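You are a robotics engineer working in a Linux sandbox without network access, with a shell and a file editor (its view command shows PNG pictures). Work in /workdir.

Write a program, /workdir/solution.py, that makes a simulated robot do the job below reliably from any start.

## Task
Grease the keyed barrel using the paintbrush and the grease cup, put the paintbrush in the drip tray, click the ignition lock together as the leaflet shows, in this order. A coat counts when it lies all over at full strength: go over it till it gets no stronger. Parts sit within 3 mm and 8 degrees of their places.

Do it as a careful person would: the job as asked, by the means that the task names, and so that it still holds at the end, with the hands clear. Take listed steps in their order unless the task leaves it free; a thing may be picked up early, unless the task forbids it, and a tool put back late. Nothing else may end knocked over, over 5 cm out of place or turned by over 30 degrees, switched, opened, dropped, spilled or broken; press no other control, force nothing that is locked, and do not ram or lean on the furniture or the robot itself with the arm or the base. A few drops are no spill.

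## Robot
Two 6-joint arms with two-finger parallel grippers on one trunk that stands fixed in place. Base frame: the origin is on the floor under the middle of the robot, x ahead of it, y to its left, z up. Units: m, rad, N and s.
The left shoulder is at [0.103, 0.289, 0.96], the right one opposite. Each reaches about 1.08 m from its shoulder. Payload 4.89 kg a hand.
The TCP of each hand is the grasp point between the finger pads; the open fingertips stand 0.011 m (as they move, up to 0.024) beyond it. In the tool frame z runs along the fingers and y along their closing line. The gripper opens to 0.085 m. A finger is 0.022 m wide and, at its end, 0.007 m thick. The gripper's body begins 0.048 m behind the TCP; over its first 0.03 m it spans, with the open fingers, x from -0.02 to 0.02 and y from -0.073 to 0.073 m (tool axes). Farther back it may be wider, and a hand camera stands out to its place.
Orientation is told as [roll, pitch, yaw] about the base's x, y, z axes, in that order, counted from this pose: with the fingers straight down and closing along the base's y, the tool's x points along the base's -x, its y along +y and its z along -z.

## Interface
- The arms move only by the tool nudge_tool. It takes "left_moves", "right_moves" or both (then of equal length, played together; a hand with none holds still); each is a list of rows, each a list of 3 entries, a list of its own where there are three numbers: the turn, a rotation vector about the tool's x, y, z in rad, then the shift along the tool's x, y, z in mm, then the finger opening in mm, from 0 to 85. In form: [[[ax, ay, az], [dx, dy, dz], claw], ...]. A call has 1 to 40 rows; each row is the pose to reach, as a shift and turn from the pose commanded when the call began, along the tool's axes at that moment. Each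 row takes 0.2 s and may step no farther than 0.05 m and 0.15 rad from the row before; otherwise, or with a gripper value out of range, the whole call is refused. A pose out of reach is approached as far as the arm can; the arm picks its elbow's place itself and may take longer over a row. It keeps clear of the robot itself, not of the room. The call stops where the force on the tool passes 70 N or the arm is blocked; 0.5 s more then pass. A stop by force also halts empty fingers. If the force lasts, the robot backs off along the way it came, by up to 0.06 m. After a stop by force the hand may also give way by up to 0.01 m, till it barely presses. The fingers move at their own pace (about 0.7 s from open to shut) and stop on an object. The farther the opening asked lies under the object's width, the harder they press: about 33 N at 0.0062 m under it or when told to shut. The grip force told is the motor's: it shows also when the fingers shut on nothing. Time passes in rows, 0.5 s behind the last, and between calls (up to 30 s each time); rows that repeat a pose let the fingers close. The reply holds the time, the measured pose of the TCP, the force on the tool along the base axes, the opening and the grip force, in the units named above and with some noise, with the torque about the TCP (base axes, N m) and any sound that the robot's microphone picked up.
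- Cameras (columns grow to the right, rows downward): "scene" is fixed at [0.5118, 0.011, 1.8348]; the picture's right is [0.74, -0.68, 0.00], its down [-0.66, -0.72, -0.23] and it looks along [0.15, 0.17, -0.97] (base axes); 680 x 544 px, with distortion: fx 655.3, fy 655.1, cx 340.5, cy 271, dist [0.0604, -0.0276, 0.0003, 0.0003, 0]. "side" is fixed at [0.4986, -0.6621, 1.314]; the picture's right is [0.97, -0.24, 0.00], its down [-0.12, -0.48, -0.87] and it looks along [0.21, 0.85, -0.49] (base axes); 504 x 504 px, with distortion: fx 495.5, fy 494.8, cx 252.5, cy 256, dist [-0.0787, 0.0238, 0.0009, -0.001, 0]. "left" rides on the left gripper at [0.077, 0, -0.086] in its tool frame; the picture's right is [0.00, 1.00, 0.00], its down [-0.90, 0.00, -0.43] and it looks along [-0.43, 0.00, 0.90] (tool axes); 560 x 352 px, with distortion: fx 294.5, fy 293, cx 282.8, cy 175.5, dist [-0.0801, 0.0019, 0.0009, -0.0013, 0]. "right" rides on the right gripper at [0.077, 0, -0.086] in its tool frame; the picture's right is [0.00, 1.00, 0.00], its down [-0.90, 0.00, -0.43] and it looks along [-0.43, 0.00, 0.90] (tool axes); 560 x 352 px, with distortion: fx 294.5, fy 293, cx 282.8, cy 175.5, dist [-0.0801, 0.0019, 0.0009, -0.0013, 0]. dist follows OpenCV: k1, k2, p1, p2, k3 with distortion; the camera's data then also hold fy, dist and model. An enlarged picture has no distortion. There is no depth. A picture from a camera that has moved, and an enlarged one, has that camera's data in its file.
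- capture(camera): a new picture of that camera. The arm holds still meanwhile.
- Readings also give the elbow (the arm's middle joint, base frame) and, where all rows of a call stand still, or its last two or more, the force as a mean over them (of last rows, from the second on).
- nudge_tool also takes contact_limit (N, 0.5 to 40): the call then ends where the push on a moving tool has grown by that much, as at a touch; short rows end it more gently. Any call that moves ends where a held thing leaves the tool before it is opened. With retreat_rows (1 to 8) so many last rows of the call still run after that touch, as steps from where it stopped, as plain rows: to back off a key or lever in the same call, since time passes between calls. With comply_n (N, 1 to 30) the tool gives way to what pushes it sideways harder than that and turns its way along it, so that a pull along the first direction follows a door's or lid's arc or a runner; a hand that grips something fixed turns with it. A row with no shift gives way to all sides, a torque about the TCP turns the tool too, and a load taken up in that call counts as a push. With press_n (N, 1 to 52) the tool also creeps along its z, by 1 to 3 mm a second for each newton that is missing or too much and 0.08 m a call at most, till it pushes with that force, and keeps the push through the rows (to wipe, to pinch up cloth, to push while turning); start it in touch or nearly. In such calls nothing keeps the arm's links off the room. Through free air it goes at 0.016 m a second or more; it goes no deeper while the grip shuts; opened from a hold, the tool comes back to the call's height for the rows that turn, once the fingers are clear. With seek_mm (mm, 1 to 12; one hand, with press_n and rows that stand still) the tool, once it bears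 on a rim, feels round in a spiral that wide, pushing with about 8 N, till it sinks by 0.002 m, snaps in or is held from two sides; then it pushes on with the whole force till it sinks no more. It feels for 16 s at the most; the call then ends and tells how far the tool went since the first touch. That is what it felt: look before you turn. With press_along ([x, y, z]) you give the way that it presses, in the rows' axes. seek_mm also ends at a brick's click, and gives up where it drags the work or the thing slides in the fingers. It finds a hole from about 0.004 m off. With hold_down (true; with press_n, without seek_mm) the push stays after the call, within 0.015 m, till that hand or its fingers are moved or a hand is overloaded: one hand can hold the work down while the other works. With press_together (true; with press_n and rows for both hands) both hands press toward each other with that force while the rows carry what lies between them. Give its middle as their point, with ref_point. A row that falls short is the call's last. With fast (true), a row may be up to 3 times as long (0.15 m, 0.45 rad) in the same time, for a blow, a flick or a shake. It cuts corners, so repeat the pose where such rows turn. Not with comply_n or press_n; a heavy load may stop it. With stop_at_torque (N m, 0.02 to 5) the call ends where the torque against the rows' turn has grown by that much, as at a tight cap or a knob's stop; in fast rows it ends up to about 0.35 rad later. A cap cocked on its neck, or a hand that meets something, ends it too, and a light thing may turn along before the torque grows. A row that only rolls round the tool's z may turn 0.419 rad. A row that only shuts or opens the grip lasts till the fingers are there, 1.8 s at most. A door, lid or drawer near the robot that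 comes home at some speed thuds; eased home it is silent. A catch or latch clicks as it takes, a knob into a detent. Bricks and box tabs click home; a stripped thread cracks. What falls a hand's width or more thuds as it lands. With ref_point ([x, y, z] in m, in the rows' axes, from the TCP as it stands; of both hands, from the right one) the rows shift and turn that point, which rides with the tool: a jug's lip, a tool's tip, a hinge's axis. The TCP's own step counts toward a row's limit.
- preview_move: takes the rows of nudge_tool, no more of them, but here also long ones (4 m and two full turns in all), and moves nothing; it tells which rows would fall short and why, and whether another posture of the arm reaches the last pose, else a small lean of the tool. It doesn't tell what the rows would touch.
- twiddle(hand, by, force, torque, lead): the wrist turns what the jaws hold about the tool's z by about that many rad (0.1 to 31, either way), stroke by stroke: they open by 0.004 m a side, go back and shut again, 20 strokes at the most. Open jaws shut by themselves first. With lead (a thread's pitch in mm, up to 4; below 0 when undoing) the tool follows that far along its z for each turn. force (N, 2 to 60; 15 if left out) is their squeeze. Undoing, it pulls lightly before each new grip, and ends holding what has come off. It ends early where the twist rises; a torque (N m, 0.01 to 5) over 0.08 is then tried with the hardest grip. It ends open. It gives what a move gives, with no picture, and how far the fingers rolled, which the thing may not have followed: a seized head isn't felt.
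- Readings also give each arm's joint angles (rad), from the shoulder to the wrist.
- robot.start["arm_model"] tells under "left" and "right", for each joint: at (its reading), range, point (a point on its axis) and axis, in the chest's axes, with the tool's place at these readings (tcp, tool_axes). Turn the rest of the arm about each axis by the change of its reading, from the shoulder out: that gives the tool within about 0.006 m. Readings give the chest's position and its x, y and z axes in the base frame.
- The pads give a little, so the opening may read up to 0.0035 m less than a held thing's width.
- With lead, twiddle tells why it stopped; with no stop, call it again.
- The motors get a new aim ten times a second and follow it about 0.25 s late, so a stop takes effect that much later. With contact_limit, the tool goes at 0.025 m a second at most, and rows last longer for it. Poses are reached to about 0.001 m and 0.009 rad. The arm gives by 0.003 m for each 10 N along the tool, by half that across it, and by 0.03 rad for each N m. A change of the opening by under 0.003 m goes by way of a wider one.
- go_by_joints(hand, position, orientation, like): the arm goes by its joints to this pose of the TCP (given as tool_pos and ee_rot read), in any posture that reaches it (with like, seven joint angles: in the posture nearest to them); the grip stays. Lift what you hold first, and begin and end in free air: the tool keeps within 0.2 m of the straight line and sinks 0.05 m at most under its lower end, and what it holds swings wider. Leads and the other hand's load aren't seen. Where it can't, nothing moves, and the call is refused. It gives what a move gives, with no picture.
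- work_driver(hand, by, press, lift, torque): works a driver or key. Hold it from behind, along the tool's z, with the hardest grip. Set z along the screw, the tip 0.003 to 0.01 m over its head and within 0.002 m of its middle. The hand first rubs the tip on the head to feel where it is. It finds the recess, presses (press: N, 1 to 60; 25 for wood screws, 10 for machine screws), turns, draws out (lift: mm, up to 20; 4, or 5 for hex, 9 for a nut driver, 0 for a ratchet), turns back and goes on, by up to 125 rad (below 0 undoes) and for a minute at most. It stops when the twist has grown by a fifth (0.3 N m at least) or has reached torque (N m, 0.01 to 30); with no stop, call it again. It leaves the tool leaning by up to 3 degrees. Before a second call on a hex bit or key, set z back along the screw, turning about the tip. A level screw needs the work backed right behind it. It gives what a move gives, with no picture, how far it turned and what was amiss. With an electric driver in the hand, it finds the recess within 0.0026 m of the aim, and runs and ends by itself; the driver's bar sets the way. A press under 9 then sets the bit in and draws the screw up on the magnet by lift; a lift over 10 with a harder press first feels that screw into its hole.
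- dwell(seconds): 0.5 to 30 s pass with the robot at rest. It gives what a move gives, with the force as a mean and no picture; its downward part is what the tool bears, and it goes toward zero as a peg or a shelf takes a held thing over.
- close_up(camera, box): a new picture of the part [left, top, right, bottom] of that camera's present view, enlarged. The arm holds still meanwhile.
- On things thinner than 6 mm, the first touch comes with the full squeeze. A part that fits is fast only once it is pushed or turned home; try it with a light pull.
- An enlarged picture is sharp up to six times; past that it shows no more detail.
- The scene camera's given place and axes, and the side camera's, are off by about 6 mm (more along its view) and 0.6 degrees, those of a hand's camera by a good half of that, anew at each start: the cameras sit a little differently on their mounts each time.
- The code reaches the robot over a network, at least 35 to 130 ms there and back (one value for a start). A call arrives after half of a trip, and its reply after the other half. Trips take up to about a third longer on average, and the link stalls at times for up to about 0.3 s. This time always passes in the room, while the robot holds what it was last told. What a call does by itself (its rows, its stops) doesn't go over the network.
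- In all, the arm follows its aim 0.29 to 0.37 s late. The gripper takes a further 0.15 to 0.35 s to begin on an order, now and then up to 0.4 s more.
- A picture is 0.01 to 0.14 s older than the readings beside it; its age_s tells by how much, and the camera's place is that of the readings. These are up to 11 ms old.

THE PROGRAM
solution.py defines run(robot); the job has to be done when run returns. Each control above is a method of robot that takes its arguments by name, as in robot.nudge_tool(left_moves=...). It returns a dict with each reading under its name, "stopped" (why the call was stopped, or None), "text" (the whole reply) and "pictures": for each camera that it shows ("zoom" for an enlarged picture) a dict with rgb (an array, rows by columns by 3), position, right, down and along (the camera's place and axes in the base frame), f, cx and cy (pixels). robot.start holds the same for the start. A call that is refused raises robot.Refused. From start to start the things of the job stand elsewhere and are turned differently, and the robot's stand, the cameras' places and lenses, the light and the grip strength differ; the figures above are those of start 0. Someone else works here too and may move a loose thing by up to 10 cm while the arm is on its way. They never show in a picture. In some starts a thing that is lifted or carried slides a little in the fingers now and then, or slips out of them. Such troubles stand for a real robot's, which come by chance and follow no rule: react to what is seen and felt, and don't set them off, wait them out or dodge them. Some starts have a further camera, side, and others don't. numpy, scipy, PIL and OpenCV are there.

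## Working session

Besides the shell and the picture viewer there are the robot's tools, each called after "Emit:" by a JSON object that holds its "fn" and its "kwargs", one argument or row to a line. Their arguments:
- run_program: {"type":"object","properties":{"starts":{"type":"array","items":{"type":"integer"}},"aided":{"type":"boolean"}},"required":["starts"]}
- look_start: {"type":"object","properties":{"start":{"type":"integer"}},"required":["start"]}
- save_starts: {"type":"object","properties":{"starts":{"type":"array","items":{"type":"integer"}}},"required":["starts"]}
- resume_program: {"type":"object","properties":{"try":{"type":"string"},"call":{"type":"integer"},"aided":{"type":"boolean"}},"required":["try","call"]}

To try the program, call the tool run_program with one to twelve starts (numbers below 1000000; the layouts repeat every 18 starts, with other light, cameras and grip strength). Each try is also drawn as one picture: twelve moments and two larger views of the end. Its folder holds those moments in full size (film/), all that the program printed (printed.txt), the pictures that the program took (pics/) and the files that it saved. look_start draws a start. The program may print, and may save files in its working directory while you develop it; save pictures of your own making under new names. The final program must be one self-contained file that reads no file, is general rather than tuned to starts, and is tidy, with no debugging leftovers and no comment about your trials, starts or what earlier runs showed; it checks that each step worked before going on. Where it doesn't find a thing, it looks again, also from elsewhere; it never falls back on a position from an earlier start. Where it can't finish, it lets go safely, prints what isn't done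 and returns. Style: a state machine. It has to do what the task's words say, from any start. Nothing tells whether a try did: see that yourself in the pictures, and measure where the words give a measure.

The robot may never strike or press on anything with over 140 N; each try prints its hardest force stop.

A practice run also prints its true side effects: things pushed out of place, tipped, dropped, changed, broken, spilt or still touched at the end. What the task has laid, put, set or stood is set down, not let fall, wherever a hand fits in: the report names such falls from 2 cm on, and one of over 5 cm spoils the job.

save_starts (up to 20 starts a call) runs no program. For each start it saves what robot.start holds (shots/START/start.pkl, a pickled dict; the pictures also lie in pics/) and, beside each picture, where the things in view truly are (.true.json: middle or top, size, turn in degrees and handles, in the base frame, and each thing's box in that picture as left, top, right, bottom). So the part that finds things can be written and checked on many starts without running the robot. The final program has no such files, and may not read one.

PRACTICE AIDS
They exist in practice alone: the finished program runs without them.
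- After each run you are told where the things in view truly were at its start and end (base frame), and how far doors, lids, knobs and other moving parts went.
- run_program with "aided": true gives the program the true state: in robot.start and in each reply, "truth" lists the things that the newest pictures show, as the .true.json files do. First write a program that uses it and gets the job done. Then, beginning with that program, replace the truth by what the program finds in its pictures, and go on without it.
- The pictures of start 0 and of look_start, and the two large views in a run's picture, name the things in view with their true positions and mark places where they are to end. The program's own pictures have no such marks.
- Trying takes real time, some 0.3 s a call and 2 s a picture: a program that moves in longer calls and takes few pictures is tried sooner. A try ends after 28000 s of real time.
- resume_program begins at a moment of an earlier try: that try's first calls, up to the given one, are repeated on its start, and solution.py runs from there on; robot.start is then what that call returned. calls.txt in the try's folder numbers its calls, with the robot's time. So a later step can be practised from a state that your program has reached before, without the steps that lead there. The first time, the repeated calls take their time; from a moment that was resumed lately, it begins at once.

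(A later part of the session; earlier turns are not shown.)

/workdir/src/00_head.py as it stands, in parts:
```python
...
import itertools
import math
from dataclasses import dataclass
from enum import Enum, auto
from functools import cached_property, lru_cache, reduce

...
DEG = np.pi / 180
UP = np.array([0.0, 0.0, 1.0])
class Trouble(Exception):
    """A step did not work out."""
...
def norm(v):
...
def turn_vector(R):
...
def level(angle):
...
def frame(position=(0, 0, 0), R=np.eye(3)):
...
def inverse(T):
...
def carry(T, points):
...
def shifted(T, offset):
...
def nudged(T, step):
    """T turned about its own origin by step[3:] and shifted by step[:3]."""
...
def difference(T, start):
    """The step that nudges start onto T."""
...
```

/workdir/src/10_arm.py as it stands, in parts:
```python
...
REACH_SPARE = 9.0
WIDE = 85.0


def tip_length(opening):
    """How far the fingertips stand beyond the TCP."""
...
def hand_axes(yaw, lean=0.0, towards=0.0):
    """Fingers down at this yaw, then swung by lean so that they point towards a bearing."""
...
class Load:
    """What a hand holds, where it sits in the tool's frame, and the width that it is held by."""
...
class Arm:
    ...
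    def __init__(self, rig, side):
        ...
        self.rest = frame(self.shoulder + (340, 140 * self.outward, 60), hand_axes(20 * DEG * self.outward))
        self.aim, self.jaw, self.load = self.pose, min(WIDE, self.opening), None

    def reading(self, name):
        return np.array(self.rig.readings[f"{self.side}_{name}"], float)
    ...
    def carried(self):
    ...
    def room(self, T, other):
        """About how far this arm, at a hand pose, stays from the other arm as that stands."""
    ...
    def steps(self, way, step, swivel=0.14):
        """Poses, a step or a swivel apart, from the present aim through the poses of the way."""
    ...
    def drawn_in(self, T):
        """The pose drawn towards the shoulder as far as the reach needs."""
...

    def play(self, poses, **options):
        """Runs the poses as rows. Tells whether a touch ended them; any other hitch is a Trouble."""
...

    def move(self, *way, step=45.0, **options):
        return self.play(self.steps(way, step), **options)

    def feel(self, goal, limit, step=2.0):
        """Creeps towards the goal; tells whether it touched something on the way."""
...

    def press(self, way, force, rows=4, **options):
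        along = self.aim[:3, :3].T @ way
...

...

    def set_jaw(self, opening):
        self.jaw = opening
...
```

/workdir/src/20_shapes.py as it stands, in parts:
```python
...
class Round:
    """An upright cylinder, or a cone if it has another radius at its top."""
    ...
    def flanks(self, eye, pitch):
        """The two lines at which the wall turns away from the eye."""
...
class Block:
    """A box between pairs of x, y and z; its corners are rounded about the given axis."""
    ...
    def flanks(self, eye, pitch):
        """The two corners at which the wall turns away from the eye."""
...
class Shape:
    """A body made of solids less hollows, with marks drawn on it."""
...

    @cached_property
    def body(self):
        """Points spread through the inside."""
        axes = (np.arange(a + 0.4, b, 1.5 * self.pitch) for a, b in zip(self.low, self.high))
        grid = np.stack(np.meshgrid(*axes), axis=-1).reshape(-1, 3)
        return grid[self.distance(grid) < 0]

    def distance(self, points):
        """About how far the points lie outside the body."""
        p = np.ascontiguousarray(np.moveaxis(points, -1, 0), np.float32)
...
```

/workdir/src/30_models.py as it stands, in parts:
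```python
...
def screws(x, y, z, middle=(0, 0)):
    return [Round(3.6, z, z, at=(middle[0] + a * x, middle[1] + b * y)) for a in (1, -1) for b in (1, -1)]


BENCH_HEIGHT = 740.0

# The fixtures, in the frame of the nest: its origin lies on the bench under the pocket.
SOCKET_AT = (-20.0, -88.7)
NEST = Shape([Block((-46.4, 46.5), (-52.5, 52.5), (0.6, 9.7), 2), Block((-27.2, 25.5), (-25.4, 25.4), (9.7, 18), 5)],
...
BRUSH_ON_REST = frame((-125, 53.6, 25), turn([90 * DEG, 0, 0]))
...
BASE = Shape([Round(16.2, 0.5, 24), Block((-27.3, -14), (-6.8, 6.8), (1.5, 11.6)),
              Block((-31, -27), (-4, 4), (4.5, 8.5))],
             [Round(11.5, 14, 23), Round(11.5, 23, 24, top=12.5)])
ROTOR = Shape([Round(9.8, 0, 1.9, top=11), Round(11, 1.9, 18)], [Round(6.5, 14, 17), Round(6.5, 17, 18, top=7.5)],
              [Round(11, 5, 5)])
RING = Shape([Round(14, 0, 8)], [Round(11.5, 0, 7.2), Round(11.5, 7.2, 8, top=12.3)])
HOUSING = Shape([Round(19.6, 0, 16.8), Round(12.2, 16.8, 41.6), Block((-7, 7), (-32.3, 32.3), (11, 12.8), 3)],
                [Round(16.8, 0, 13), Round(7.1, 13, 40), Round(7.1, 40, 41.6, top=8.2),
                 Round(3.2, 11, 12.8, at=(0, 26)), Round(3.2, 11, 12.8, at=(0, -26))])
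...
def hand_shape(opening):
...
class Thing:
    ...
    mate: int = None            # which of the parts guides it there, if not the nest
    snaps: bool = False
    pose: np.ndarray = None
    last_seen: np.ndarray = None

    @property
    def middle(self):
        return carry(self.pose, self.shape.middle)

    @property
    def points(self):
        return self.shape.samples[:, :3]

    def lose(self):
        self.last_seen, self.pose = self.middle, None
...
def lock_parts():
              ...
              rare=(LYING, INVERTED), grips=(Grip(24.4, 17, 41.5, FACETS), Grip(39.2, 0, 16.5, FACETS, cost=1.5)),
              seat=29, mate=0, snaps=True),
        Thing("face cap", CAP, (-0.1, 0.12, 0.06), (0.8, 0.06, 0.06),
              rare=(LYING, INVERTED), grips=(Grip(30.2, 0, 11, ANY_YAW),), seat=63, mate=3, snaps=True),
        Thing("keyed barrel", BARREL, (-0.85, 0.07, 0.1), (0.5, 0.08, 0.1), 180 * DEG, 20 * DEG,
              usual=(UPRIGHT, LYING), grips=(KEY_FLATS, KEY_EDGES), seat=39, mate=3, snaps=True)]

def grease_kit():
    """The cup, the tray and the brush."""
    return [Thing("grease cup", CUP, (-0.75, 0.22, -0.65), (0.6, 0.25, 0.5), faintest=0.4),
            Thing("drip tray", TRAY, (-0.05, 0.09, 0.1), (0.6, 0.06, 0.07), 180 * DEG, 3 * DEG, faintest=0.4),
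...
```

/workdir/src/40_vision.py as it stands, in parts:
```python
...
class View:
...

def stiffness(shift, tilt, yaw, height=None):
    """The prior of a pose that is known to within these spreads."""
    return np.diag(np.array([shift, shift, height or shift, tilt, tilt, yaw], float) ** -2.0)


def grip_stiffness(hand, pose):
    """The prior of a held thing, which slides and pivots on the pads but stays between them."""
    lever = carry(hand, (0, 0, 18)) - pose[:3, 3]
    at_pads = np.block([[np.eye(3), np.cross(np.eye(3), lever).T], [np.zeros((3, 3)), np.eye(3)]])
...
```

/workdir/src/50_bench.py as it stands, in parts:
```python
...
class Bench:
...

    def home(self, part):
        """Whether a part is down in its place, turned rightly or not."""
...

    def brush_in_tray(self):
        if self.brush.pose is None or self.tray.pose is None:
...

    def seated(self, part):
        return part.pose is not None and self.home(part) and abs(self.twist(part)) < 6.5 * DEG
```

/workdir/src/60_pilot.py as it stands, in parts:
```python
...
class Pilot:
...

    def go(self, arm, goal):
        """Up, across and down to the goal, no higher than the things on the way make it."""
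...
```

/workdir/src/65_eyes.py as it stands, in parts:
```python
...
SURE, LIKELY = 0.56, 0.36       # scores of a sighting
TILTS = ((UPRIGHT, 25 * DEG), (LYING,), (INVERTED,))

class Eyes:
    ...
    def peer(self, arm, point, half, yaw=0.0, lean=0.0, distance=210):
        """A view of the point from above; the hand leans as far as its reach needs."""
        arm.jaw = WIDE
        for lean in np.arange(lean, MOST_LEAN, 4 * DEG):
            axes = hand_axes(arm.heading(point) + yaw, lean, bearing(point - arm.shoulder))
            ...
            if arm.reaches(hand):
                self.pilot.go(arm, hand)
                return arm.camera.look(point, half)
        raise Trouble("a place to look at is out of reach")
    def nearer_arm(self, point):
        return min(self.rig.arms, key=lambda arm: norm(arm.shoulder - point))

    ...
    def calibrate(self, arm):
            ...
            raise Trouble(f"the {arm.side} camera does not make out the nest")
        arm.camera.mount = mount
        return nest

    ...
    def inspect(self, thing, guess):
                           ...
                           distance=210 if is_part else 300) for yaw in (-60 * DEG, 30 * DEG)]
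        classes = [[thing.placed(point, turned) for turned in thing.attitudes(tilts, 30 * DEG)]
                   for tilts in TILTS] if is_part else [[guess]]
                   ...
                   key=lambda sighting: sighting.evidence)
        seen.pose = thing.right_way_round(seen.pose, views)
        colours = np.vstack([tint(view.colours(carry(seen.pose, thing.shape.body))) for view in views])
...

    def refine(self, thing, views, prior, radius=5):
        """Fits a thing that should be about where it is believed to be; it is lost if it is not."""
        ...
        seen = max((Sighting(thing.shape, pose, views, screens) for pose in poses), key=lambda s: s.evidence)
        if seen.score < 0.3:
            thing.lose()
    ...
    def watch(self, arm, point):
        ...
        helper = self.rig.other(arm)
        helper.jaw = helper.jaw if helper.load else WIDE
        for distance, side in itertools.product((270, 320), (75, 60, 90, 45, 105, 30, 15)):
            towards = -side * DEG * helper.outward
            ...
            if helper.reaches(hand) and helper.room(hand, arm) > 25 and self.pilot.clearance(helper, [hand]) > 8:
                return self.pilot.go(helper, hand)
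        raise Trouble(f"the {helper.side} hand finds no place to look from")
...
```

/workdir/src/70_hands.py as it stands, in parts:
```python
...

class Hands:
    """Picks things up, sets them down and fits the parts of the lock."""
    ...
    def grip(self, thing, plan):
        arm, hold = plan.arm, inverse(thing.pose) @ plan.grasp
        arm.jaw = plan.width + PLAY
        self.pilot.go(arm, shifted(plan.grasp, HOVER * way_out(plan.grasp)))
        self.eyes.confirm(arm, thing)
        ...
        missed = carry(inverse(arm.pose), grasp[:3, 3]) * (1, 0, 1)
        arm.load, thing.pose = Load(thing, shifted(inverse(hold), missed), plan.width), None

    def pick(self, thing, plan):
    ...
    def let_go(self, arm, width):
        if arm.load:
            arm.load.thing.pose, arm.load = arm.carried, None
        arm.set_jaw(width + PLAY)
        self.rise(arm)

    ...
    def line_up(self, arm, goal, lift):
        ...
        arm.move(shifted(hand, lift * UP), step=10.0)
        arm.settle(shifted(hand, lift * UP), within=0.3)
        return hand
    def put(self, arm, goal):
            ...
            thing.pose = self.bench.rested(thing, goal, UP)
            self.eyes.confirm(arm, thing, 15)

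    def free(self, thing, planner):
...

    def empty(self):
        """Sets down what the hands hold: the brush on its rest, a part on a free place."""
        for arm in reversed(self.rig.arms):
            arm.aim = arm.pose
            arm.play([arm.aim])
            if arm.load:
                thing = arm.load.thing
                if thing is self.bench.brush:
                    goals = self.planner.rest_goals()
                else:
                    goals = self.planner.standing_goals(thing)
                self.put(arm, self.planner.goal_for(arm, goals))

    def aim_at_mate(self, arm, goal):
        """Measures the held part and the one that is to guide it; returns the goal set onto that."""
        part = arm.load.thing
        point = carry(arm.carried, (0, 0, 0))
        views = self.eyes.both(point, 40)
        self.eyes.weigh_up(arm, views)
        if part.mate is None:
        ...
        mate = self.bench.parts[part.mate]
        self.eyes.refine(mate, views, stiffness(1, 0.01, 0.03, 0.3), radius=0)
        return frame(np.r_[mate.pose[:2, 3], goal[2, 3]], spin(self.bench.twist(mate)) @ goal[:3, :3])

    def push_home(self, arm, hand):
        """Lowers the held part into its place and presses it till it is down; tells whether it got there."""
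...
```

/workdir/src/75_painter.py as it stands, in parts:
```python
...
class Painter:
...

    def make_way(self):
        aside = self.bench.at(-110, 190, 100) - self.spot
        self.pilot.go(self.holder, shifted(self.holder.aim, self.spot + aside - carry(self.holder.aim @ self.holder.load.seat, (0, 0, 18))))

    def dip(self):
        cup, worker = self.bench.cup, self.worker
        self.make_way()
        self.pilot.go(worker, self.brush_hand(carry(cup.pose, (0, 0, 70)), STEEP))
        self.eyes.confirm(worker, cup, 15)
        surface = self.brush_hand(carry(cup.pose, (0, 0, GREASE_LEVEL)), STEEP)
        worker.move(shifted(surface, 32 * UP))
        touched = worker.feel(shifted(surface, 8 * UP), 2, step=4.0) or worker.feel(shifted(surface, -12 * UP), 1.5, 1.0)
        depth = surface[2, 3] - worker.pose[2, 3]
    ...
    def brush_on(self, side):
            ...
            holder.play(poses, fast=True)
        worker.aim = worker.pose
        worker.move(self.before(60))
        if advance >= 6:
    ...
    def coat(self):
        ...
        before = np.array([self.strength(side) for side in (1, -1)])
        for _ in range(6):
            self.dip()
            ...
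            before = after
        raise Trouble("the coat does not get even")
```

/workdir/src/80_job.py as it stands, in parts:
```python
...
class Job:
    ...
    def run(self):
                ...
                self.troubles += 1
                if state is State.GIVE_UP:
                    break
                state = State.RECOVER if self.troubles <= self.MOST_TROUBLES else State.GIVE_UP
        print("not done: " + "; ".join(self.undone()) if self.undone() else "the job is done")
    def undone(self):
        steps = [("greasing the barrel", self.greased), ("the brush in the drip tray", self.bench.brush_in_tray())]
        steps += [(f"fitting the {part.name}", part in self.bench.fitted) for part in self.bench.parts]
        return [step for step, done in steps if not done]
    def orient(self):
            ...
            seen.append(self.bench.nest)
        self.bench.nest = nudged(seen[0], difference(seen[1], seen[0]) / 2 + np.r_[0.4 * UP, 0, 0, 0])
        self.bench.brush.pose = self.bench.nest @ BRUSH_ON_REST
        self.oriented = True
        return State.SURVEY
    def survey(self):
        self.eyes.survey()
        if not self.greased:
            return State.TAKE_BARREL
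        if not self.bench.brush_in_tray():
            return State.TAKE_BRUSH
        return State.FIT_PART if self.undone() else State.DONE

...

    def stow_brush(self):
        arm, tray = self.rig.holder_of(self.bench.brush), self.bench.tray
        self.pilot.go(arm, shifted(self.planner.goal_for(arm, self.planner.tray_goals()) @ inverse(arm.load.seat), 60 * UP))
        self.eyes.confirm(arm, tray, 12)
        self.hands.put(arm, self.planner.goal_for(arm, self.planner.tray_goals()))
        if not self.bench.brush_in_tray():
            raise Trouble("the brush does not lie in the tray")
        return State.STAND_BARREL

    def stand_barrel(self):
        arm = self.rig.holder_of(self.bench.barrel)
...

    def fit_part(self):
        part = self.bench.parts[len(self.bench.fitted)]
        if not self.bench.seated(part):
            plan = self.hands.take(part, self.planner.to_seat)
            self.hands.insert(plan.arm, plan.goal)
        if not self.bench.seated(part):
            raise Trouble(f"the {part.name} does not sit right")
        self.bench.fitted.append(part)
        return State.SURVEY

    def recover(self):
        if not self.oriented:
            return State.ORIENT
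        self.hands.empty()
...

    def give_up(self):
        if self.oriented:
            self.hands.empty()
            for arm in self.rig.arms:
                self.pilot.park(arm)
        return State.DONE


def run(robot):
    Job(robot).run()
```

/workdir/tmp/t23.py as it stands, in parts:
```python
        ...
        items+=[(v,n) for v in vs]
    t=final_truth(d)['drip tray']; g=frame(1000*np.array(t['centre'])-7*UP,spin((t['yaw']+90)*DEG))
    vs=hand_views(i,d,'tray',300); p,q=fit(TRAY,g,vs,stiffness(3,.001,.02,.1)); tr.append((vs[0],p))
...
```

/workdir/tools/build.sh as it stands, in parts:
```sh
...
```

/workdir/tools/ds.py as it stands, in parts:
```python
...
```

View /workdir/tmp/a.png

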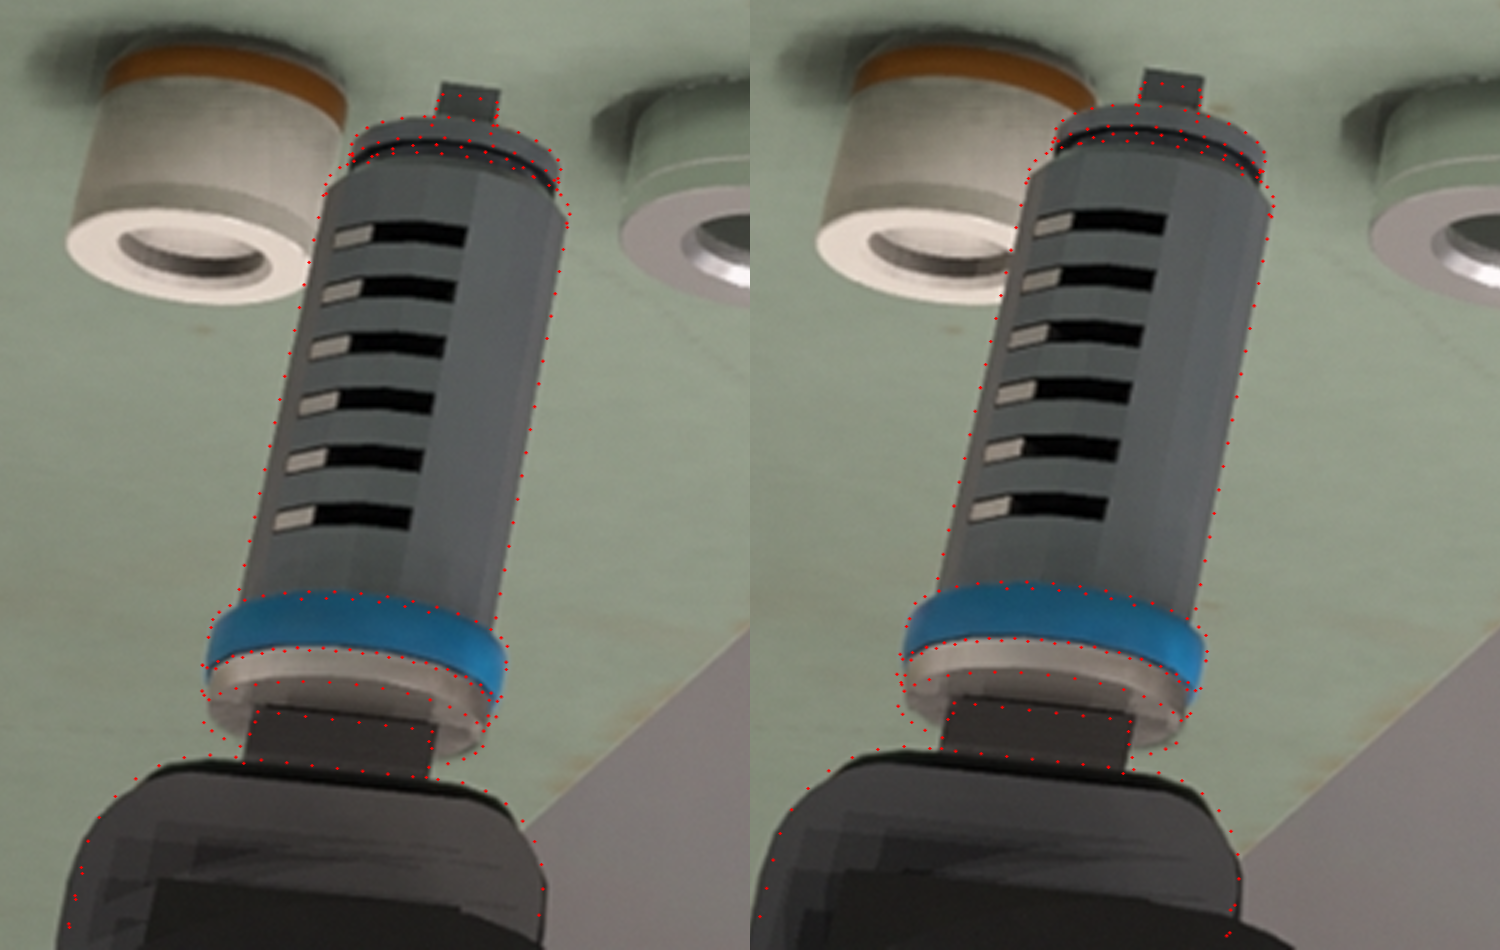

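View /workdir/runs/024_start16/v0070_ref_rush.jpg

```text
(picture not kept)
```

```bash
cd /workdir; export OMP_NUM_THREADS=1; sed -i "s/g=frame(1000\*np.array(t\['centre'\])-7\*UP/g=frame(np.r_[1000*np.array(t.get('centre') or t['top'])[:2],740]/" tmp/t23.py; python3 tmp/t23.py
```

```text
[(1, 100), (28, 166), (0, -130)]
[(0, 142), (28, -155), (0, -88)]
0 [ 0.25  0.56 -0.01] 0.19 [0.68 0.29 0.  ] 0.53
1 [-0.35 -0.25  0.01] 0.32 [ 1.71 -0.77  0.  ] 0.56
2 [-0.16  0.94  0.01] 0.39 [ 0.14 -0.89  0.  ] 0.53
3 [0.93 0.5  0.01] 0.35 [ 1.1  -0.37  0.  ] 0.52
4 [0.48 1.09 0.01] 0.33 [ 0.71 -0.34  0.  ] 0.58
5 [0.12 0.61 0.  ] 0.35 [ 0.53 -0.32  0.  ] 0.59
6 [ 0.18 -0.86  0.01] 0.31 [ 0.46 -0.07 -0.  ] 0.58
7 [0.58 0.94 0.01] 0.33 [ 0.17 -0.43 -0.  ] 0.58
8 [0.67 0.9  0.01] 0.41 [ 0.96 -1.1   0.  ] 0.49
9 [ 0.02  1.94 -0.  ] 0.44 [-0.28 -1.34  0.  ] 0.47
10 [-0.22 -0.83  0.01] 0.33 [ 0.4  -0.53  0.  ] 0.5
11 [ 0.22  1.05 -0.01] 0.42 [ 0.78 -0.42  0.  ] 0.47
12 [0.55 0.11 0.  ] 0.35 [ 0.33 -0.44  0.  ] 0.54
13 [-0.03  1.05  0.01] 0.34 [-0.02 -0.61  0.  ] 0.51
14 [-0.9   0.54  0.  ] 0.18 [ 2.37 -0.65  0.  ] 0.52
15 [0.48 0.43 0.01] 0.32 [ 0.8  -0.05 -0.  ] 0.61
16 [-0.42 -0.65  0.01] 0.41 [ 0.11 -0.94  0.  ] 0.53
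17 [0.31 0.75 0.01] 0.33 [ 0.58 -0.64 -0.  ] 0.6
[-0.85  0.67 -0.84  0.31 -0.64 -0.85 -0.89 -0.23 -1.17 -0.38 -0.09 -0.13  0.33 -0.33 -0.56 -0.14 -0.19 -0.26 -0.39 -0.97 -0.51 -0.05 -1.54  0.17 -0.83 -0.33 -0.56 -0.48
 -0.8  -0.02 -0.17 -0.45 -1.06 -1.25  0.26 -0.18] -0.42749806600345 0.48027561858194384
S0 x=-29.0 z=2.0                     n=  1581 w=0.21 dx dz=[ 0.31 -0.38] inl=0.12
S0 x=-29.0 z=14.0                    n=  1674 w=0.74 dx dz=[ 0.09 -0.4 ] inl=0.89
S0 y=-149.0 z=14.0                   n=   234 w=0.52 dy dz=[ 0.   -0.04] inl=0.80
S0 y=149.0 z=14.0                    n=   234 w=0.49 dy dz=[-0.07 -0.14] inl=0.28
S0 x=29.0 z=2.0                      n=    93 w=0.13 dx dz=[ 0.08 -0.03] inl=0.46
S0 x=29.0 z=14.0                     n=  1674 w=0.73 dx dz=[-0.12 -0.19] inl=0.77
H0 x=-26.0 z=4.0                     n=    92 w=0.68 dx dz=[-0.  0.] inl=0.96
H0 y=-146.0 z=4.0                    n=   216 w=0.33 dy dz=[0.13 0.09] inl=0.76
H0 y=146.0 z=4.0                     n=   216 w=0.31 dy dz=[-0.26  0.3 ] inl=0.31
H0 x=26.0 z=4.0                      n=  1564 w=0.65 dx dz=[-2.24  4.5 ] inl=0.82
M0 x=-26.0 z=14.0                    n=  1656 w=0.24 dx dz=[0.49 1.57] inl=0.23
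M0 y=-146.0 z=14.0                   n=   216 w=0.34 dy dz=[-0.05 -0.19] inl=0.37
M0 y=146.0 z=14.0                    n=   216 w=0.38 dy dz=[1.26 0.41] inl=0.49
M0 x=26.0 z=14.0                     n=  1656 w=0.67 dx dz=[-0.45  1.13] inl=0.73
S0 r4.2 z0 at(0.0, 0.0)              n=   144 w=0.37 dr dz=[-0.97 -0.02] inl=0.39
S0 r4.2 z18 at(0.0, 0.0)             n=   144 w=0.40 dr dz=[-0.42 -0.58] inl=0.33
S0 flank r4.2                        n=   324 w=0.42 dr=[-0.03] inl=0.31
S1 r4.0 z18 at(0.0, 0.0)             n=   144 w=0.40 dr dz=[-0.32 -0.63] inl=0.33
S1 r4.0 z48 at(0.0, 0.0)             n=   108 w=0.65 dr dz=[-0.17  0.48] inl=0.44
S1 flank r4                          n=   540 w=0.49 dr=[-0.13] inl=0.28
S2 r4.4 z48 at(0.0, 0.0)             n=   162 w=0.66 dr dz=[-0.71  0.38] inl=0.44
S2 r2.4 z261 at(0.0, 0.0)            n=    58 w=0.61 dr dz=[-0.58  0.09] inl=0.64
S2 flank r4.4                        n=  3852 w=0.72 dr=[0.06] inl=0.43
```

View /workdir/tmp/a.png

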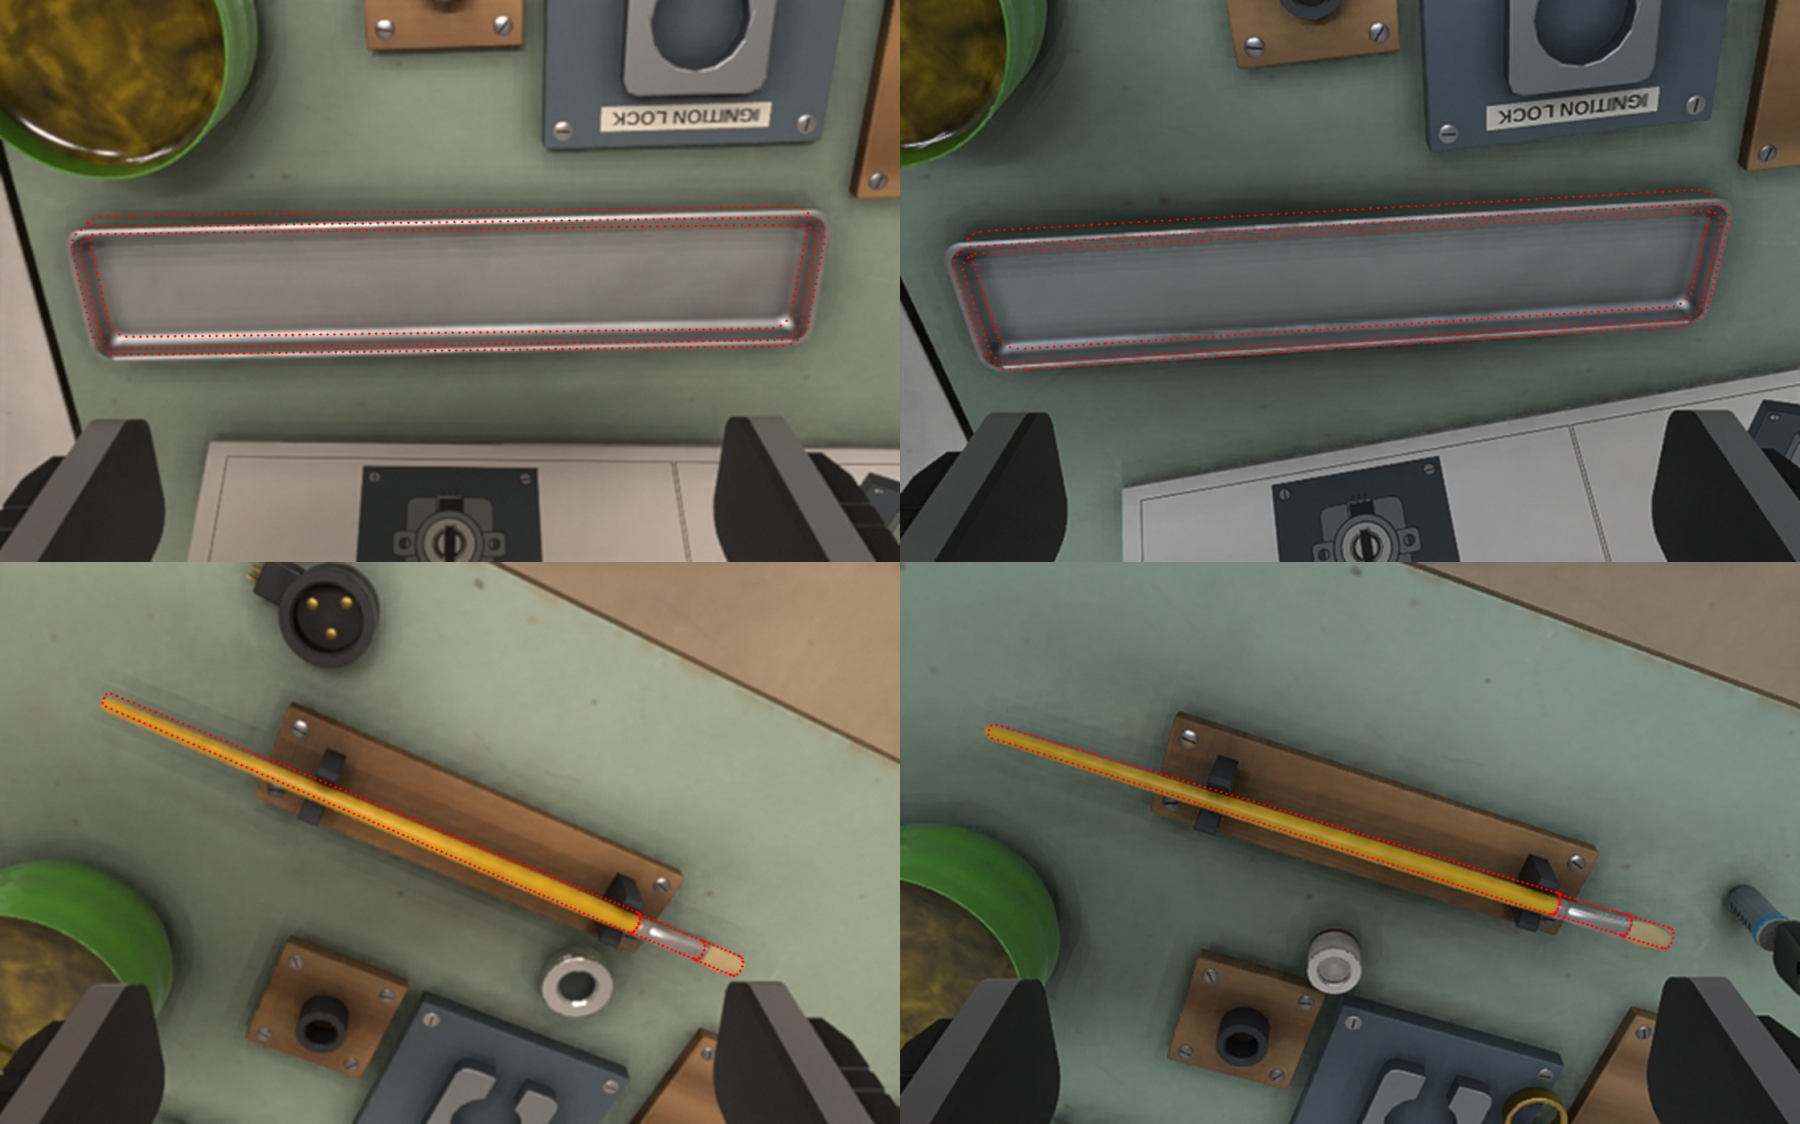

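```bash
cd /workdir; export OMP_NUM_THREADS=1; cat > tmp/t24.py <<'E'
import sys; sys.path.insert(0,'tools')
from lib import *
import lib
def mk(k,dz=0):
    return Shape([Block((-46.4*k, 46.5*k), (-52.5*k, 52.5*k), (0.6, 9.7+dz), 2), Block((-27.2*k, 25.5*k), (-25.4*k, 25.4*k), (9.7+dz, 18), 5)],
             [Round(16.9, 9.7+dz, 18), Block((-27.2*k, 0), (-8, 8), (9.7+dz, 18))],
             [Block((31*k, 40.3*k), (-31.5*k, 31.5*k), (10.3+dz, 10.3+dz))] + screws(39.5*k, 46*k, 10.4+dz), pitch=2.0)
ds=[load(i) for i in range(0,18,2)]
for k,dz in ((1,0),(.995,0)):
    lib.NEST=mk(k,dz); Z=[];E=[];items=[]
    for d in ds:
        for s in ('left','right'):
            m,n,q,views,m0,b=calib(d,s); Z.append(n[2,3]-740); items+=[(v,n) for v in views]
            for name,sh in (('contact rotor',ROTOR),('detent ring',RING),('ignition housing',HOUSING),('face cap',CAP),('switch base',BASE)):
                vs=[View(v['pic'],v['tool']@m,210) for v in d['views'] if v['tag']==name and v['cam']==s]; t=final_truth(d)[name]
                if len(vs)==2 and t['tilt']==0:
                    g=true_pose(t); g[2,3]=1000*t['foot_top_z'][0]; p,_=fit(sh,g,vs,stiffness(4,.25,.25),FINE); E.append(p[2,3]-g[2,3])
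    print(k,dz,'nest',np.mean(Z),np.std(Z),'parts',np.mean(E),np.std(E),len(E))
    if k==1: dims(lib.NEST,items)
E
time python3 tmp/t24.py
```

```text
1 0 nest -0.5102535964385184 0.5136707282673683 parts -0.7171766504681992 0.5315323290418641 36
S0 x=-46.4 z=0.6                     n=  1709 w=0.58 dx dz=[-0.2   0.23] inl=0.99
S0 y=-52.5 z=0.6                     n=  1136 w=0.44 dy dz=[-0.15 -0.09] inl=0.73
S0 x=-46.4 z=9.7                     n=  2630 w=0.46 dx dz=[ 0.01 -0.07] inl=0.93
S0 y=-52.5 z=9.7                     n=  2335 w=0.53 dy dz=[0.1  0.12] inl=0.81
S0 y=52.5 z=0.6                      n=  1107 w=0.53 dy dz=[0.14 0.79] inl=0.66
S0 y=52.5 z=9.7                      n=  2347 w=0.43 dy dz=[-0.11  0.1 ] inl=0.65
S0 x=46.5 z=9.7                      n=  2700 w=0.47 dx dz=[ 0.14 -0.13] inl=0.93
S1 x=-27.2 z=9.7                     n=   460 w=0.43 dx dz=[-0.02  0.2 ] inl=0.90
S1 y=-25.4 z=9.7                     n=   567 w=0.40 dy dz=[-0.    0.31] inl=0.94
S1 x=-27.2 z=18.0                    n=   648 w=0.77 dx dz=[-0.07 -0.22] inl=1.00
S1 y=-25.4 z=18.0                    n=  1134 w=0.73 dy dz=[ 0.01 -0.03] inl=0.82
S1 y=25.4 z=9.7                      n=   567 w=0.28 dy dz=[0.11 0.65] inl=0.69
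S1 y=25.4 z=18.0                     n=  1134 w=0.73 dy dz=[0.   0.07] inl=0.98
S1 x=25.5 z=18.0                     n=  1080 w=0.66 dx dz=[0.03 0.08] inl=0.88
H0 r16.9 z9.7 at(0.0, 0.0)           n=  1389 w=0.38 dr dz=[0.05 0.23] inl=0.74
H0 r16.9 z18 at(0.0, 0.0)            n=  2376 w=0.79 dr dz=[-0.08  0.  ] inl=0.87
H1 x=-27.2 z=9.7                     n=   460 w=0.43 dx dz=[-0.02  0.2 ] inl=0.90
H1 y=-8.0 z=9.7                      n=   162 w=0.49 dy dz=[0.02 0.04] inl=0.94
H1 x=-27.2 z=18.0                    n=   648 w=0.77 dx dz=[-0.07 -0.22] inl=1.00
H1 y=-8.0 z=18.0                     n=   324 w=0.75 dy dz=[ 0.08 -0.07] inl=0.89
H1 y=8.0 z=9.7                       n=   162 w=0.52 dy dz=[0.03 0.06] inl=0.92
H1 y=8.0 z=18.0                      n=   324 w=0.75 dy dz=[-0.06 -0.17] inl=0.76
M0 x=31.0 z=10.3                     n=  1208 w=0.75 dx dz=[-0.06  0.04] inl=0.98
M0 y=-31.5 z=10.3                    n=   216 w=0.73 dy dz=[-0.06  0.05] inl=0.94
M0 y=31.5 z=10.3                     n=   216 w=0.76 dy dz=[0.03 0.08] inl=0.97
M0 x=40.3 z=10.3                     n=  1674 w=0.76 dx dz=[-0.09  0.14] inl=0.99
M1 r3.6 z10.4 at(39.5, 46)           n=   594 w=0.60 dr dz=[-0.01  0.19] inl=0.49
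M2 r3.6 z10.4 at(39.5, -46)          n=   594 w=0.61 dr dz=[-0.04  0.21] inl=0.61
M3 r3.6 z10.4 at(-39.5, 46)          n=   578 w=0.58 dr dz=[-0.05  0.06] inl=0.67
M4 r3.6 z10.4 at(-39.5, -46)         n=   562 w=0.58 dr dz=[-0.14 -0.07] inl=0.63
0.995 0 nest -0.3646209132447464 0.4994521586873852 parts -0.554635381020006 0.4925261757861858 36
real	0m32.440s
user	0m30.175s
sys	0m0.879s
```

```bash
cd /workdir; python3 - <<'E'
def sub(f,a,b,n=1):
    s=open(f).read(); assert s.count(a)>=1,(f,a); assert n==0 or s.count(a)==n,(f,a,s.count(a)); open(f,'w').write(s.replace(a,b))
def between(f,a,b,new):
    s=open(f).read(); i=s.index(a); j=s.index(b,i) if b else len(s); open(f,'w').write(s[:i]+new+s[j:])
open('tools/ed.py','w').write('''def sub(f,a,b,n=1):
    f='/workdir/'+f; s=open(f).read(); assert s.count(a)>=1,(f,a); assert n==0 or s.count(a)==n,(f,a,s.count(a)); open(f,'w').write(s.replace(a,b))
def between(f,a,b,new):
    f='/workdir/'+f; s=open(f).read(); i=s.index(a); j=s.index(b,i) if b else len(s); open(f,'w').write(s[:i]+new+s[j:])
''')
# head
sub('src/00_head.py','import math\n','import math\nimport re\nfrom contextlib import suppress\n')
s=open('src/00_head.py').read().rstrip('\n')+'''


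def stiffness(shift, tilt, yaw, height=None):
    """The prior of a pose that is known to within these spreads."""
    return np.diag(np.array([shift, shift, height or shift, tilt, tilt, yaw], float) ** -2.0)

'''
open('src/00_head.py','w').write(s)
between('src/40_vision.py','def stiffness(','def grip_stiffness','')
# arm
f='src/10_arm.py'
sub(f,'WIDE = 85.0\n','WIDE = 85.0\nGIVE = np.array([0.15, 0.15, 0.3])      # mm for each newton along the tool\'s axes\n')
sub(f,'min(WIDE, self.opening), None\n','min(WIDE, self.opening), None\n        self.clicked = False\n')
between(f,'    def play(self','    def move(self','''    def send(self, poses, **options):
        """Runs the poses as the rows of one call, listens for a click, and tells why it was stopped, if it was."""
        local = [inverse(self.aim) @ T for T in poses]
        rows = [[turn_vector(T).tolist(), T[:3, 3].tolist(), float(self.jaw)] for T in local]
        reply = self.rig.call("nudge_tool", **{self.side + "_moves": rows}, **options)
        self.aim = self.pose
        self.clicked |= bool(re.search(r"heard:.*(snap|click)", reply["text"]))
        self.rig.check_loads()
        return reply["stopped"]

    def play(self, poses, **options):
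        """Runs through the poses. Tells whether a touch ended that; any other hitch is a Trouble."""
        for first in range(0, len(poses), 40):
            batch = poses[first:first + 40]
            stopped = self.send(batch, **options)
            error = difference(self.pose, batch[-1])
            if stopped and "contact_limit" in options:
                return True
            if stopped or norm(error[:3]) > 8:
                raise Trouble(f"the {self.side} arm did not arrive: {stopped or 'it fell short'}")
            if norm(error[:3]) < 3 and norm(error[3:]) < 0.03:
                self.aim = nudged(batch[-1], 0.25 * error)
        return False

''')
between(f,'    def press(self','    def set_jaw','''    def press(self, way, force, rows=5, **options):
        self.send([self.aim] * rows, press_n=force, press_along=(way @ self.aim[:3, :3]).tolist(), **options)

    def ease(self):
        """Backs off till the hand barely presses."""
        for _ in range(3):
            force, axes = self.reading("ft_force"), self.aim[:3, :3]
            if norm(force) < 3:
                break
            self.send([shifted(self.aim, axes @ (GIVE * (force @ axes)))] * 3)

    def settle(self, goal):
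        """Small corrections till the measured pose is near the goal."""
        for _ in range(2):
            error = difference(goal, self.pose)
            if norm(error[:3]) < 0.7:
                break
            self.move(nudged(self.aim, 0.7 * error))

''')
# shapes
sub('src/20_shapes.py','''    def distance(self, points):
        """About how far the points lie outside''','''    @cached_property
    def skin(self):
        """Points on the edges and along the walls."""
        walls = [piece.flanks(1e4 * level(angle), 4 * self.pitch)
                 for piece in self.solids for angle in np.arange(4) * np.pi / 4]
        return np.vstack([self.samples] + walls)[:, :3]

    def distance(self, points):
        """About how far the points lie outside''')
f='src/30_models.py'
sub(f,'return self.shape.samples[:, :3]','return self.shape.skin')
sub(f,'''    snaps: bool = False
''','''    thumbs: float = None        # if it clicks home: the opening at which the fingertips can press on its top
    wobble: float = 0.25        # how far it may be tilted against a guess
    clicked: bool = False
''')
sub(f,'seat=29, mate=0, snaps=True','seat=29, mate=0, thumbs=14')
sub(f,'seat=63, mate=3, snaps=True','seat=63, mate=3, thumbs=18')
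sub(f,'seat=39, mate=3, snaps=True','seat=39, mate=3, thumbs=0')
sub(f,'''    def lose(self):''','''    @property
    def snaps(self):
        return self.thumbs is not None

    def lose(self):''')
between(f,'    return [Thing("grease cup"',None,'''    return [
        Thing("grease cup", CUP, (-0.75, 0.22, -0.65), (0.6, 0.25, 0.5), faintest=0.4, wobble=0.002),
        Thing("drip tray", TRAY, (-0.05, 0.09, 0.1), (0.6, 0.06, 0.07), 180 * DEG, 3 * DEG, faintest=0.4, wobble=0.002),
        Thing("paintbrush", BRUSH, (-0.1, 0.33, -1.1), (0.5, 0.2, 0.7), step=3 * DEG, usual=(LYING,), faintest=0.25,
              warm_at=226, grips=(HANDLE,), wobble=0.04)]

''')
# pilot
between('src/60_pilot.py','    def go(self',None,'''    def go(self, arm, goal, jaw=None):
        """Up, across and down to the goal, no higher than the things on the way make it; an empty hand opens so far."""
        if jaw is not None and arm.load is None:
            cramped = gaps(carry(arm.aim, hand_shape(jaw).samples[:, :3]), self.bench.obstacles()).min() < 6
            if cramped and jaw > arm.jaw:
                arm.move(arm.drawn_in(shifted(arm.aim, 45 * UP)))
            arm.jaw = jaw
        points, other = self.outline(arm), self.rig.other(arm)

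        def over(height, step):
            floor = self.bench.nest[2, 3] + height
            return [arm.drawn_in(shifted(pose, UP * max(0, floor - carry(pose, points)[:, 2].min())))
                    for pose in [arm.aim] + arm.steps([goal], step, step / 320)]

        heights = range(40 if arm.load else 80, 161, 20)
        way = over(max(heights, key=lambda h: min(self.clearance(arm, over(h, 25)), FAR - 1) - h / 100), 44)
        if other.load is None and min(arm.room(pose, other) for pose in way + [goal]) < 25:
            self.park(other)
        arm.move(way[0], *way, way[-1], goal, goal, step=49.0)

    def park(self, arm):
        if norm(arm.aim[:3, 3] - arm.rest[:3, 3]) > 10:
            self.go(arm, arm.rest, WIDE)

''')
# eyes
f='src/65_eyes.py'
sub(f,'TILTS = (','DEPTH_BIAS = 0.8                # a calibration takes things for this much farther off than they are\nTILTS = (')
sub(f,'''        arm.jaw = WIDE
        for lean''','''        for lean''')
sub(f,'''                self.pilot.go(arm, hand)
                return arm.camera''','''                self.pilot.go(arm, hand, WIDE)
                return arm.camera''')
sub(f,'key=lambda arm: norm(arm.shoulder - point))','key=lambda arm: (arm.load is not None, norm(arm.shoulder - point)))')
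sub(f,'''        arm.camera.mount = mount
        return nest''','''        arm.camera.mount = shifted(mount, (0, 0, -DEPTH_BIAS))
        return shifted(nest, DEPTH_BIAS * UP)''')
between(f,'        classes = [[thing.placed','        seen.pose = thing.right_way','''        prior = stiffness(4, thing.wobble, 0.25, min(4, 75 * thing.wobble))
        if is_part:
            classes = ([thing.placed(point, turned) for turned in thing.attitudes(tilts, 30 * DEG)] for tilts in TILTS)
            seen = max((recognise(thing.shape, guesses, views, 14, prior, screens) for guesses in classes),
                       key=lambda sighting: sighting.evidence)
        else:
            seen = Sighting(thing.shape, fit(thing.shape, guess, views, prior, screens=screens)[0], views, screens)
''')
sub(f,'def refine(self, thing, views, prior, radius=5):','def refine(self, thing, views, prior, radius=5, least=0.3):')
sub(f,'if seen.score < 0.3:','if seen.score < least:')
sub(f,'''        helper.jaw = helper.jaw if helper.load else WIDE
''','')
sub(f,'return self.pilot.go(helper, hand)','return self.pilot.go(helper, hand, WIDE)')
# hands
f='src/70_hands.py'
sub(f,'''        arm.jaw = plan.width + PLAY
        self.pilot.go(arm, shifted(plan.grasp, HOVER * way_out(plan.grasp)))''','''        self.pilot.go(arm, shifted(plan.grasp, HOVER * way_out(plan.grasp)), plan.width + PLAY)''')
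sub(f,'''        arm.load, thing.pose = Load(thing, shifted(inverse(hold), missed), plan.width), None
''','''        arm.load, arm.clicked, thing.pose = Load(thing, shifted(inverse(hold), missed), plan.width), False, None
''')
sub(f,'''        if arm.load:
            arm.load.thing.pose, arm.load = arm.carried, None
''','''        if arm.load:
            thing = arm.load.thing
            thing.pose, thing.clicked, arm.load = arm.carried, thing.snaps and arm.clicked, None
''')
sub(f,'shifted(hand, lift * UP), within=0.3)','shifted(hand, lift * UP))')
sub(f,'''            self.eyes.confirm(arm, thing, 15)
''','')
between(f,'    def empty(self)','    def aim_at_mate','''    def empty(self):
        """Sets down what the hands hold: the brush on its rest, a part on a free place unless it has clicked home."""
        for arm in reversed(self.rig.arms):
            arm.send([arm.aim] * 3)
            arm.ease()
            if arm.load and arm.clicked:
                self.let_go(arm, arm.load.width)
            elif arm.load:
                thing = arm.load.thing
                goals = self.planner.rest_goals() if thing is self.bench.brush else self.planner.standing_goals(thing)
                self.put(arm, self.planner.goal_for(arm, goals))

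    def lower(self, arm):
        """Lets go of the load on whatever lies under it."""
        if arm.load:
            arm.feel(shifted(arm.aim, (self.bench.nest[2, 3] - arm.aim[2, 3]) * UP), 3, step=4.0)
            self.let_go(arm, arm.load.width)

''')
sub(f,'stiffness(1, 0.01, 0.03, 0.3), radius=0)','stiffness(1, 0.01, 0.03, 0.3), radius=0, least=0.18)')
between(f,'    def push_home',None,'''    def push_home(self, arm, goal, hand):
        """Lowers the held part into its place, pressing as far as need be; tells whether it got there."""
        part = arm.load.thing
        arm.feel(shifted(hand, -3 * UP), 3)
        for force, options in ((20 if part.snaps else 8, {}), (26 if part.snaps else 8, {"seek_mm": 3})):
            if arm.clicked or not part.snaps and arm.carried[2, 3] - goal[2, 3] < DOWN:
                return True
            arm.press(-UP, force, rows=8, **options)
            arm.ease()
            if not arm.clicked:
                self.eyes.weigh_up(arm, self.eyes.both(carry(arm.carried, part.shape.middle), 40))
                if arm.carried[2, 3] - goal[2, 3] < DOWN:
                    return True
        return arm.clicked

    def insert(self, arm, goal):
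        part = arm.load.thing
        lift = self.hover(arm, goal)
        self.eyes.watch(arm, carry(arm.carried, (0, 0, 0)))
        for _ in range(3):
            goal = self.aim_at_mate(arm, goal)
            if self.push_home(arm, goal, self.line_up(arm, goal, lift - 4)):
                break
            arm.move(shifted(arm.aim, (goal[2, 3] + lift - arm.carried[2, 3]) * UP), step=5.0)
        else:
            raise Trouble(f"the {part.name} does not go into its place")
        self.let_go(arm, arm.load.width)
        part.pose = goal
        self.eyes.refine(part, self.eyes.both(part.middle, 40), stiffness(2, 0.05, 0.08, 2))

    def thumb(self, part):
        """Presses on the top of a part that stands in its place but has not clicked."""
        arm = self.eyes.nearer_arm(part.middle)
        top = carry(part.pose, part.shape.high[2] * UP)
        hand = frame(top + tip_length(part.thumbs) * UP, hand_axes(arm.heading(top)))
        self.pilot.go(arm, shifted(hand, 12 * UP), part.thumbs)
        arm.clicked = False
        arm.feel(shifted(hand, -4 * UP), 3)
        arm.press(-UP, 32, rows=8)
        arm.ease()
        part.clicked = arm.clicked
        self.rise(arm)
        part.lose()
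        self.eyes.seek(part)

''')
sub(f,'class Hands:','DOWN = 3.0      # a part that is this near its place has passed every rim\n\n\nclass Hands:')
# painter
f='src/75_painter.py'
between(f,'    def make_way','        surface =','''    def make_way(self):
        """Takes the barrel aside, so that the brush can pass."""
        aside = self.bench.at(-130, 260, 80) - self.holder.carried[:3, 3]
        self.pilot.go(self.holder, shifted(self.holder.aim, aside))

    def dip(self):
        cup, worker = self.bench.cup, self.worker
        self.make_way()
        self.pilot.go(worker, self.brush_hand(carry(cup.pose, (0, 0, 85)) + 105 * level(self.heading), STEEP))
        self.eyes.confirm(worker, cup, 15)
''')
sub(f,'''        worker.move(shifted(surface, 32 * UP))
''','''        self.pilot.go(worker, shifted(surface, 32 * UP))
''')
sub(f,'''        worker.aim = worker.pose
''','')
between(f,'        for _ in range(6):','        raise Trouble("the coat','''        for sides in ((-1, 1), (1, -1)) * 3:
            self.dip()
            for side in sides:
                self.brush_on(side)
            after = np.array([self.strength(side) for side in (1, -1)])
            if after.min() > 0.25 and np.max(after - before) < 0.05:
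                self.make_way()
                return
            before = after
''')
f='src/80_job.py'
sub(f,"[(f\"fitting the {part.name}\", part in self.bench.fitted) for part in self.bench.parts]","[(f\"fitting the {part.name}\", self.bench.holds(part)) for part in self.bench.parts]")
sub(f," / 2 + np.r_[0.4 * UP, 0, 0, 0])\n        self.bench.brush.pose = self.bench.nest @ BRUSH_ON_REST\n"," / 2)\n")
sub(f,'''        self.eyes.survey()
''','''        self.eyes.survey()
        self.bench.fitted = list(itertools.takewhile(lambda p: p.clicked or self.bench.seated(p), self.bench.fitted))
''')
sub(f,'State.FIT_PART if self.undone() else State.DONE','State.DONE if self.bench.fitted == self.bench.parts else State.FIT_PART')
between(f,'    def stow_brush','    def stand_barrel','''    def stow_brush(self):
        arm = self.rig.holder_of(self.bench.brush)
        goal = self.planner.goal_for(arm, self.planner.tray_goals())
        self.pilot.go(arm, shifted(goal @ inverse(arm.load.seat), 60 * UP))
        self.eyes.confirm(arm, self.bench.tray, 12)
        self.hands.put(arm, self.planner.goal_for(arm, self.planner.tray_goals()))
        return State.STAND_BARREL

''')
between(f,'    def fit_part','    def recover','''    def fit_part(self):
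        part = self.bench.parts[len(self.bench.fitted)]
        if not part.clicked and not self.bench.seated(part, 3.0 if part.snaps else 1.8):
            plan = self.hands.take(part, self.planner.to_seat)
            self.hands.insert(plan.arm, plan.goal)
        if part.snaps and not part.clicked and self.bench.seated(part, 3.0):
            self.hands.thumb(part)
        if not part.clicked and not self.bench.seated(part, 0.8 if part.snaps else 1.8):
            raise Trouble(f"the {part.name} does not sit right")
        self.bench.fitted.append(part)
        return State.SURVEY

''')
between(f,'    def give_up','def run(robot)','''    def give_up(self):
        if self.oriented:
            with suppress(Trouble):
                self.hands.empty()
            for arm, step in itertools.product(self.rig.arms, (self.hands.lower, self.pilot.park)):
                with suppress(Trouble):
                    step(arm)
        return State.DONE


''')
sub(f,'''                if state is State.GIVE_UP:
                    break
''','')
f='src/50_bench.py'
between(f,'    def home(self','    def brush_in_tray','''    def seated(self, part, depth=1.8):
        """Whether a part is in its place, turned rightly, and down to within this depth."""
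        if part.pose is None:
            return False
        off = part.pose[:3, 3] - self.at(0, 0, part.seat)
        upright = tilt_of(part.pose) < 6 * DEG and abs(self.twist(part)) < 7 * DEG
        return upright and norm(off[:2]) < 2.6 and -2 < off[2] < depth

    def holds(self, part):
        return part in self.fitted and self.seated(part)

''')
between(f,'\n    def seated(self, part):\n        return part.pose',None,'\n')
E
tail -25 src/50_bench.py; tools/build.sh
```

```text
                    chosen.append(point + heights[0] * UP)
        return chosen

    def twist(self, part):
        """By how much a part is turned from the way that the leaflet shows."""
        yaw = bearing(self.nest[:3, :3].T @ part.pose[:3, 0])
        return (yaw + part.period / 2) % part.period - part.period / 2 if part.period else 0.0

    def seated(self, part, depth=1.8):
        """Whether a part is in its place, turned rightly, and down to within this depth."""
        if part.pose is None:
            return False
        off = part.pose[:3, 3] - self.at(0, 0, part.seat)
        upright = tilt_of(part.pose) < 6 * DEG and abs(self.twist(part)) < 7 * DEG
        return upright and norm(off[:2]) < 2.6 and -2 < off[2] < depth

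    def holds(self, part):
        return part in self.fitted and self.seated(part)

    def brush_in_tray(self):
        if self.brush.pose is None or self.tray.pose is None:
            return False
        local = carry(inverse(self.tray.pose) @ self.brush.pose, [(0, 0, 0), (0, 0, BRUSH.high[2])])
        return bool(np.all(np.abs(local) < (27, 148, 14)))
```

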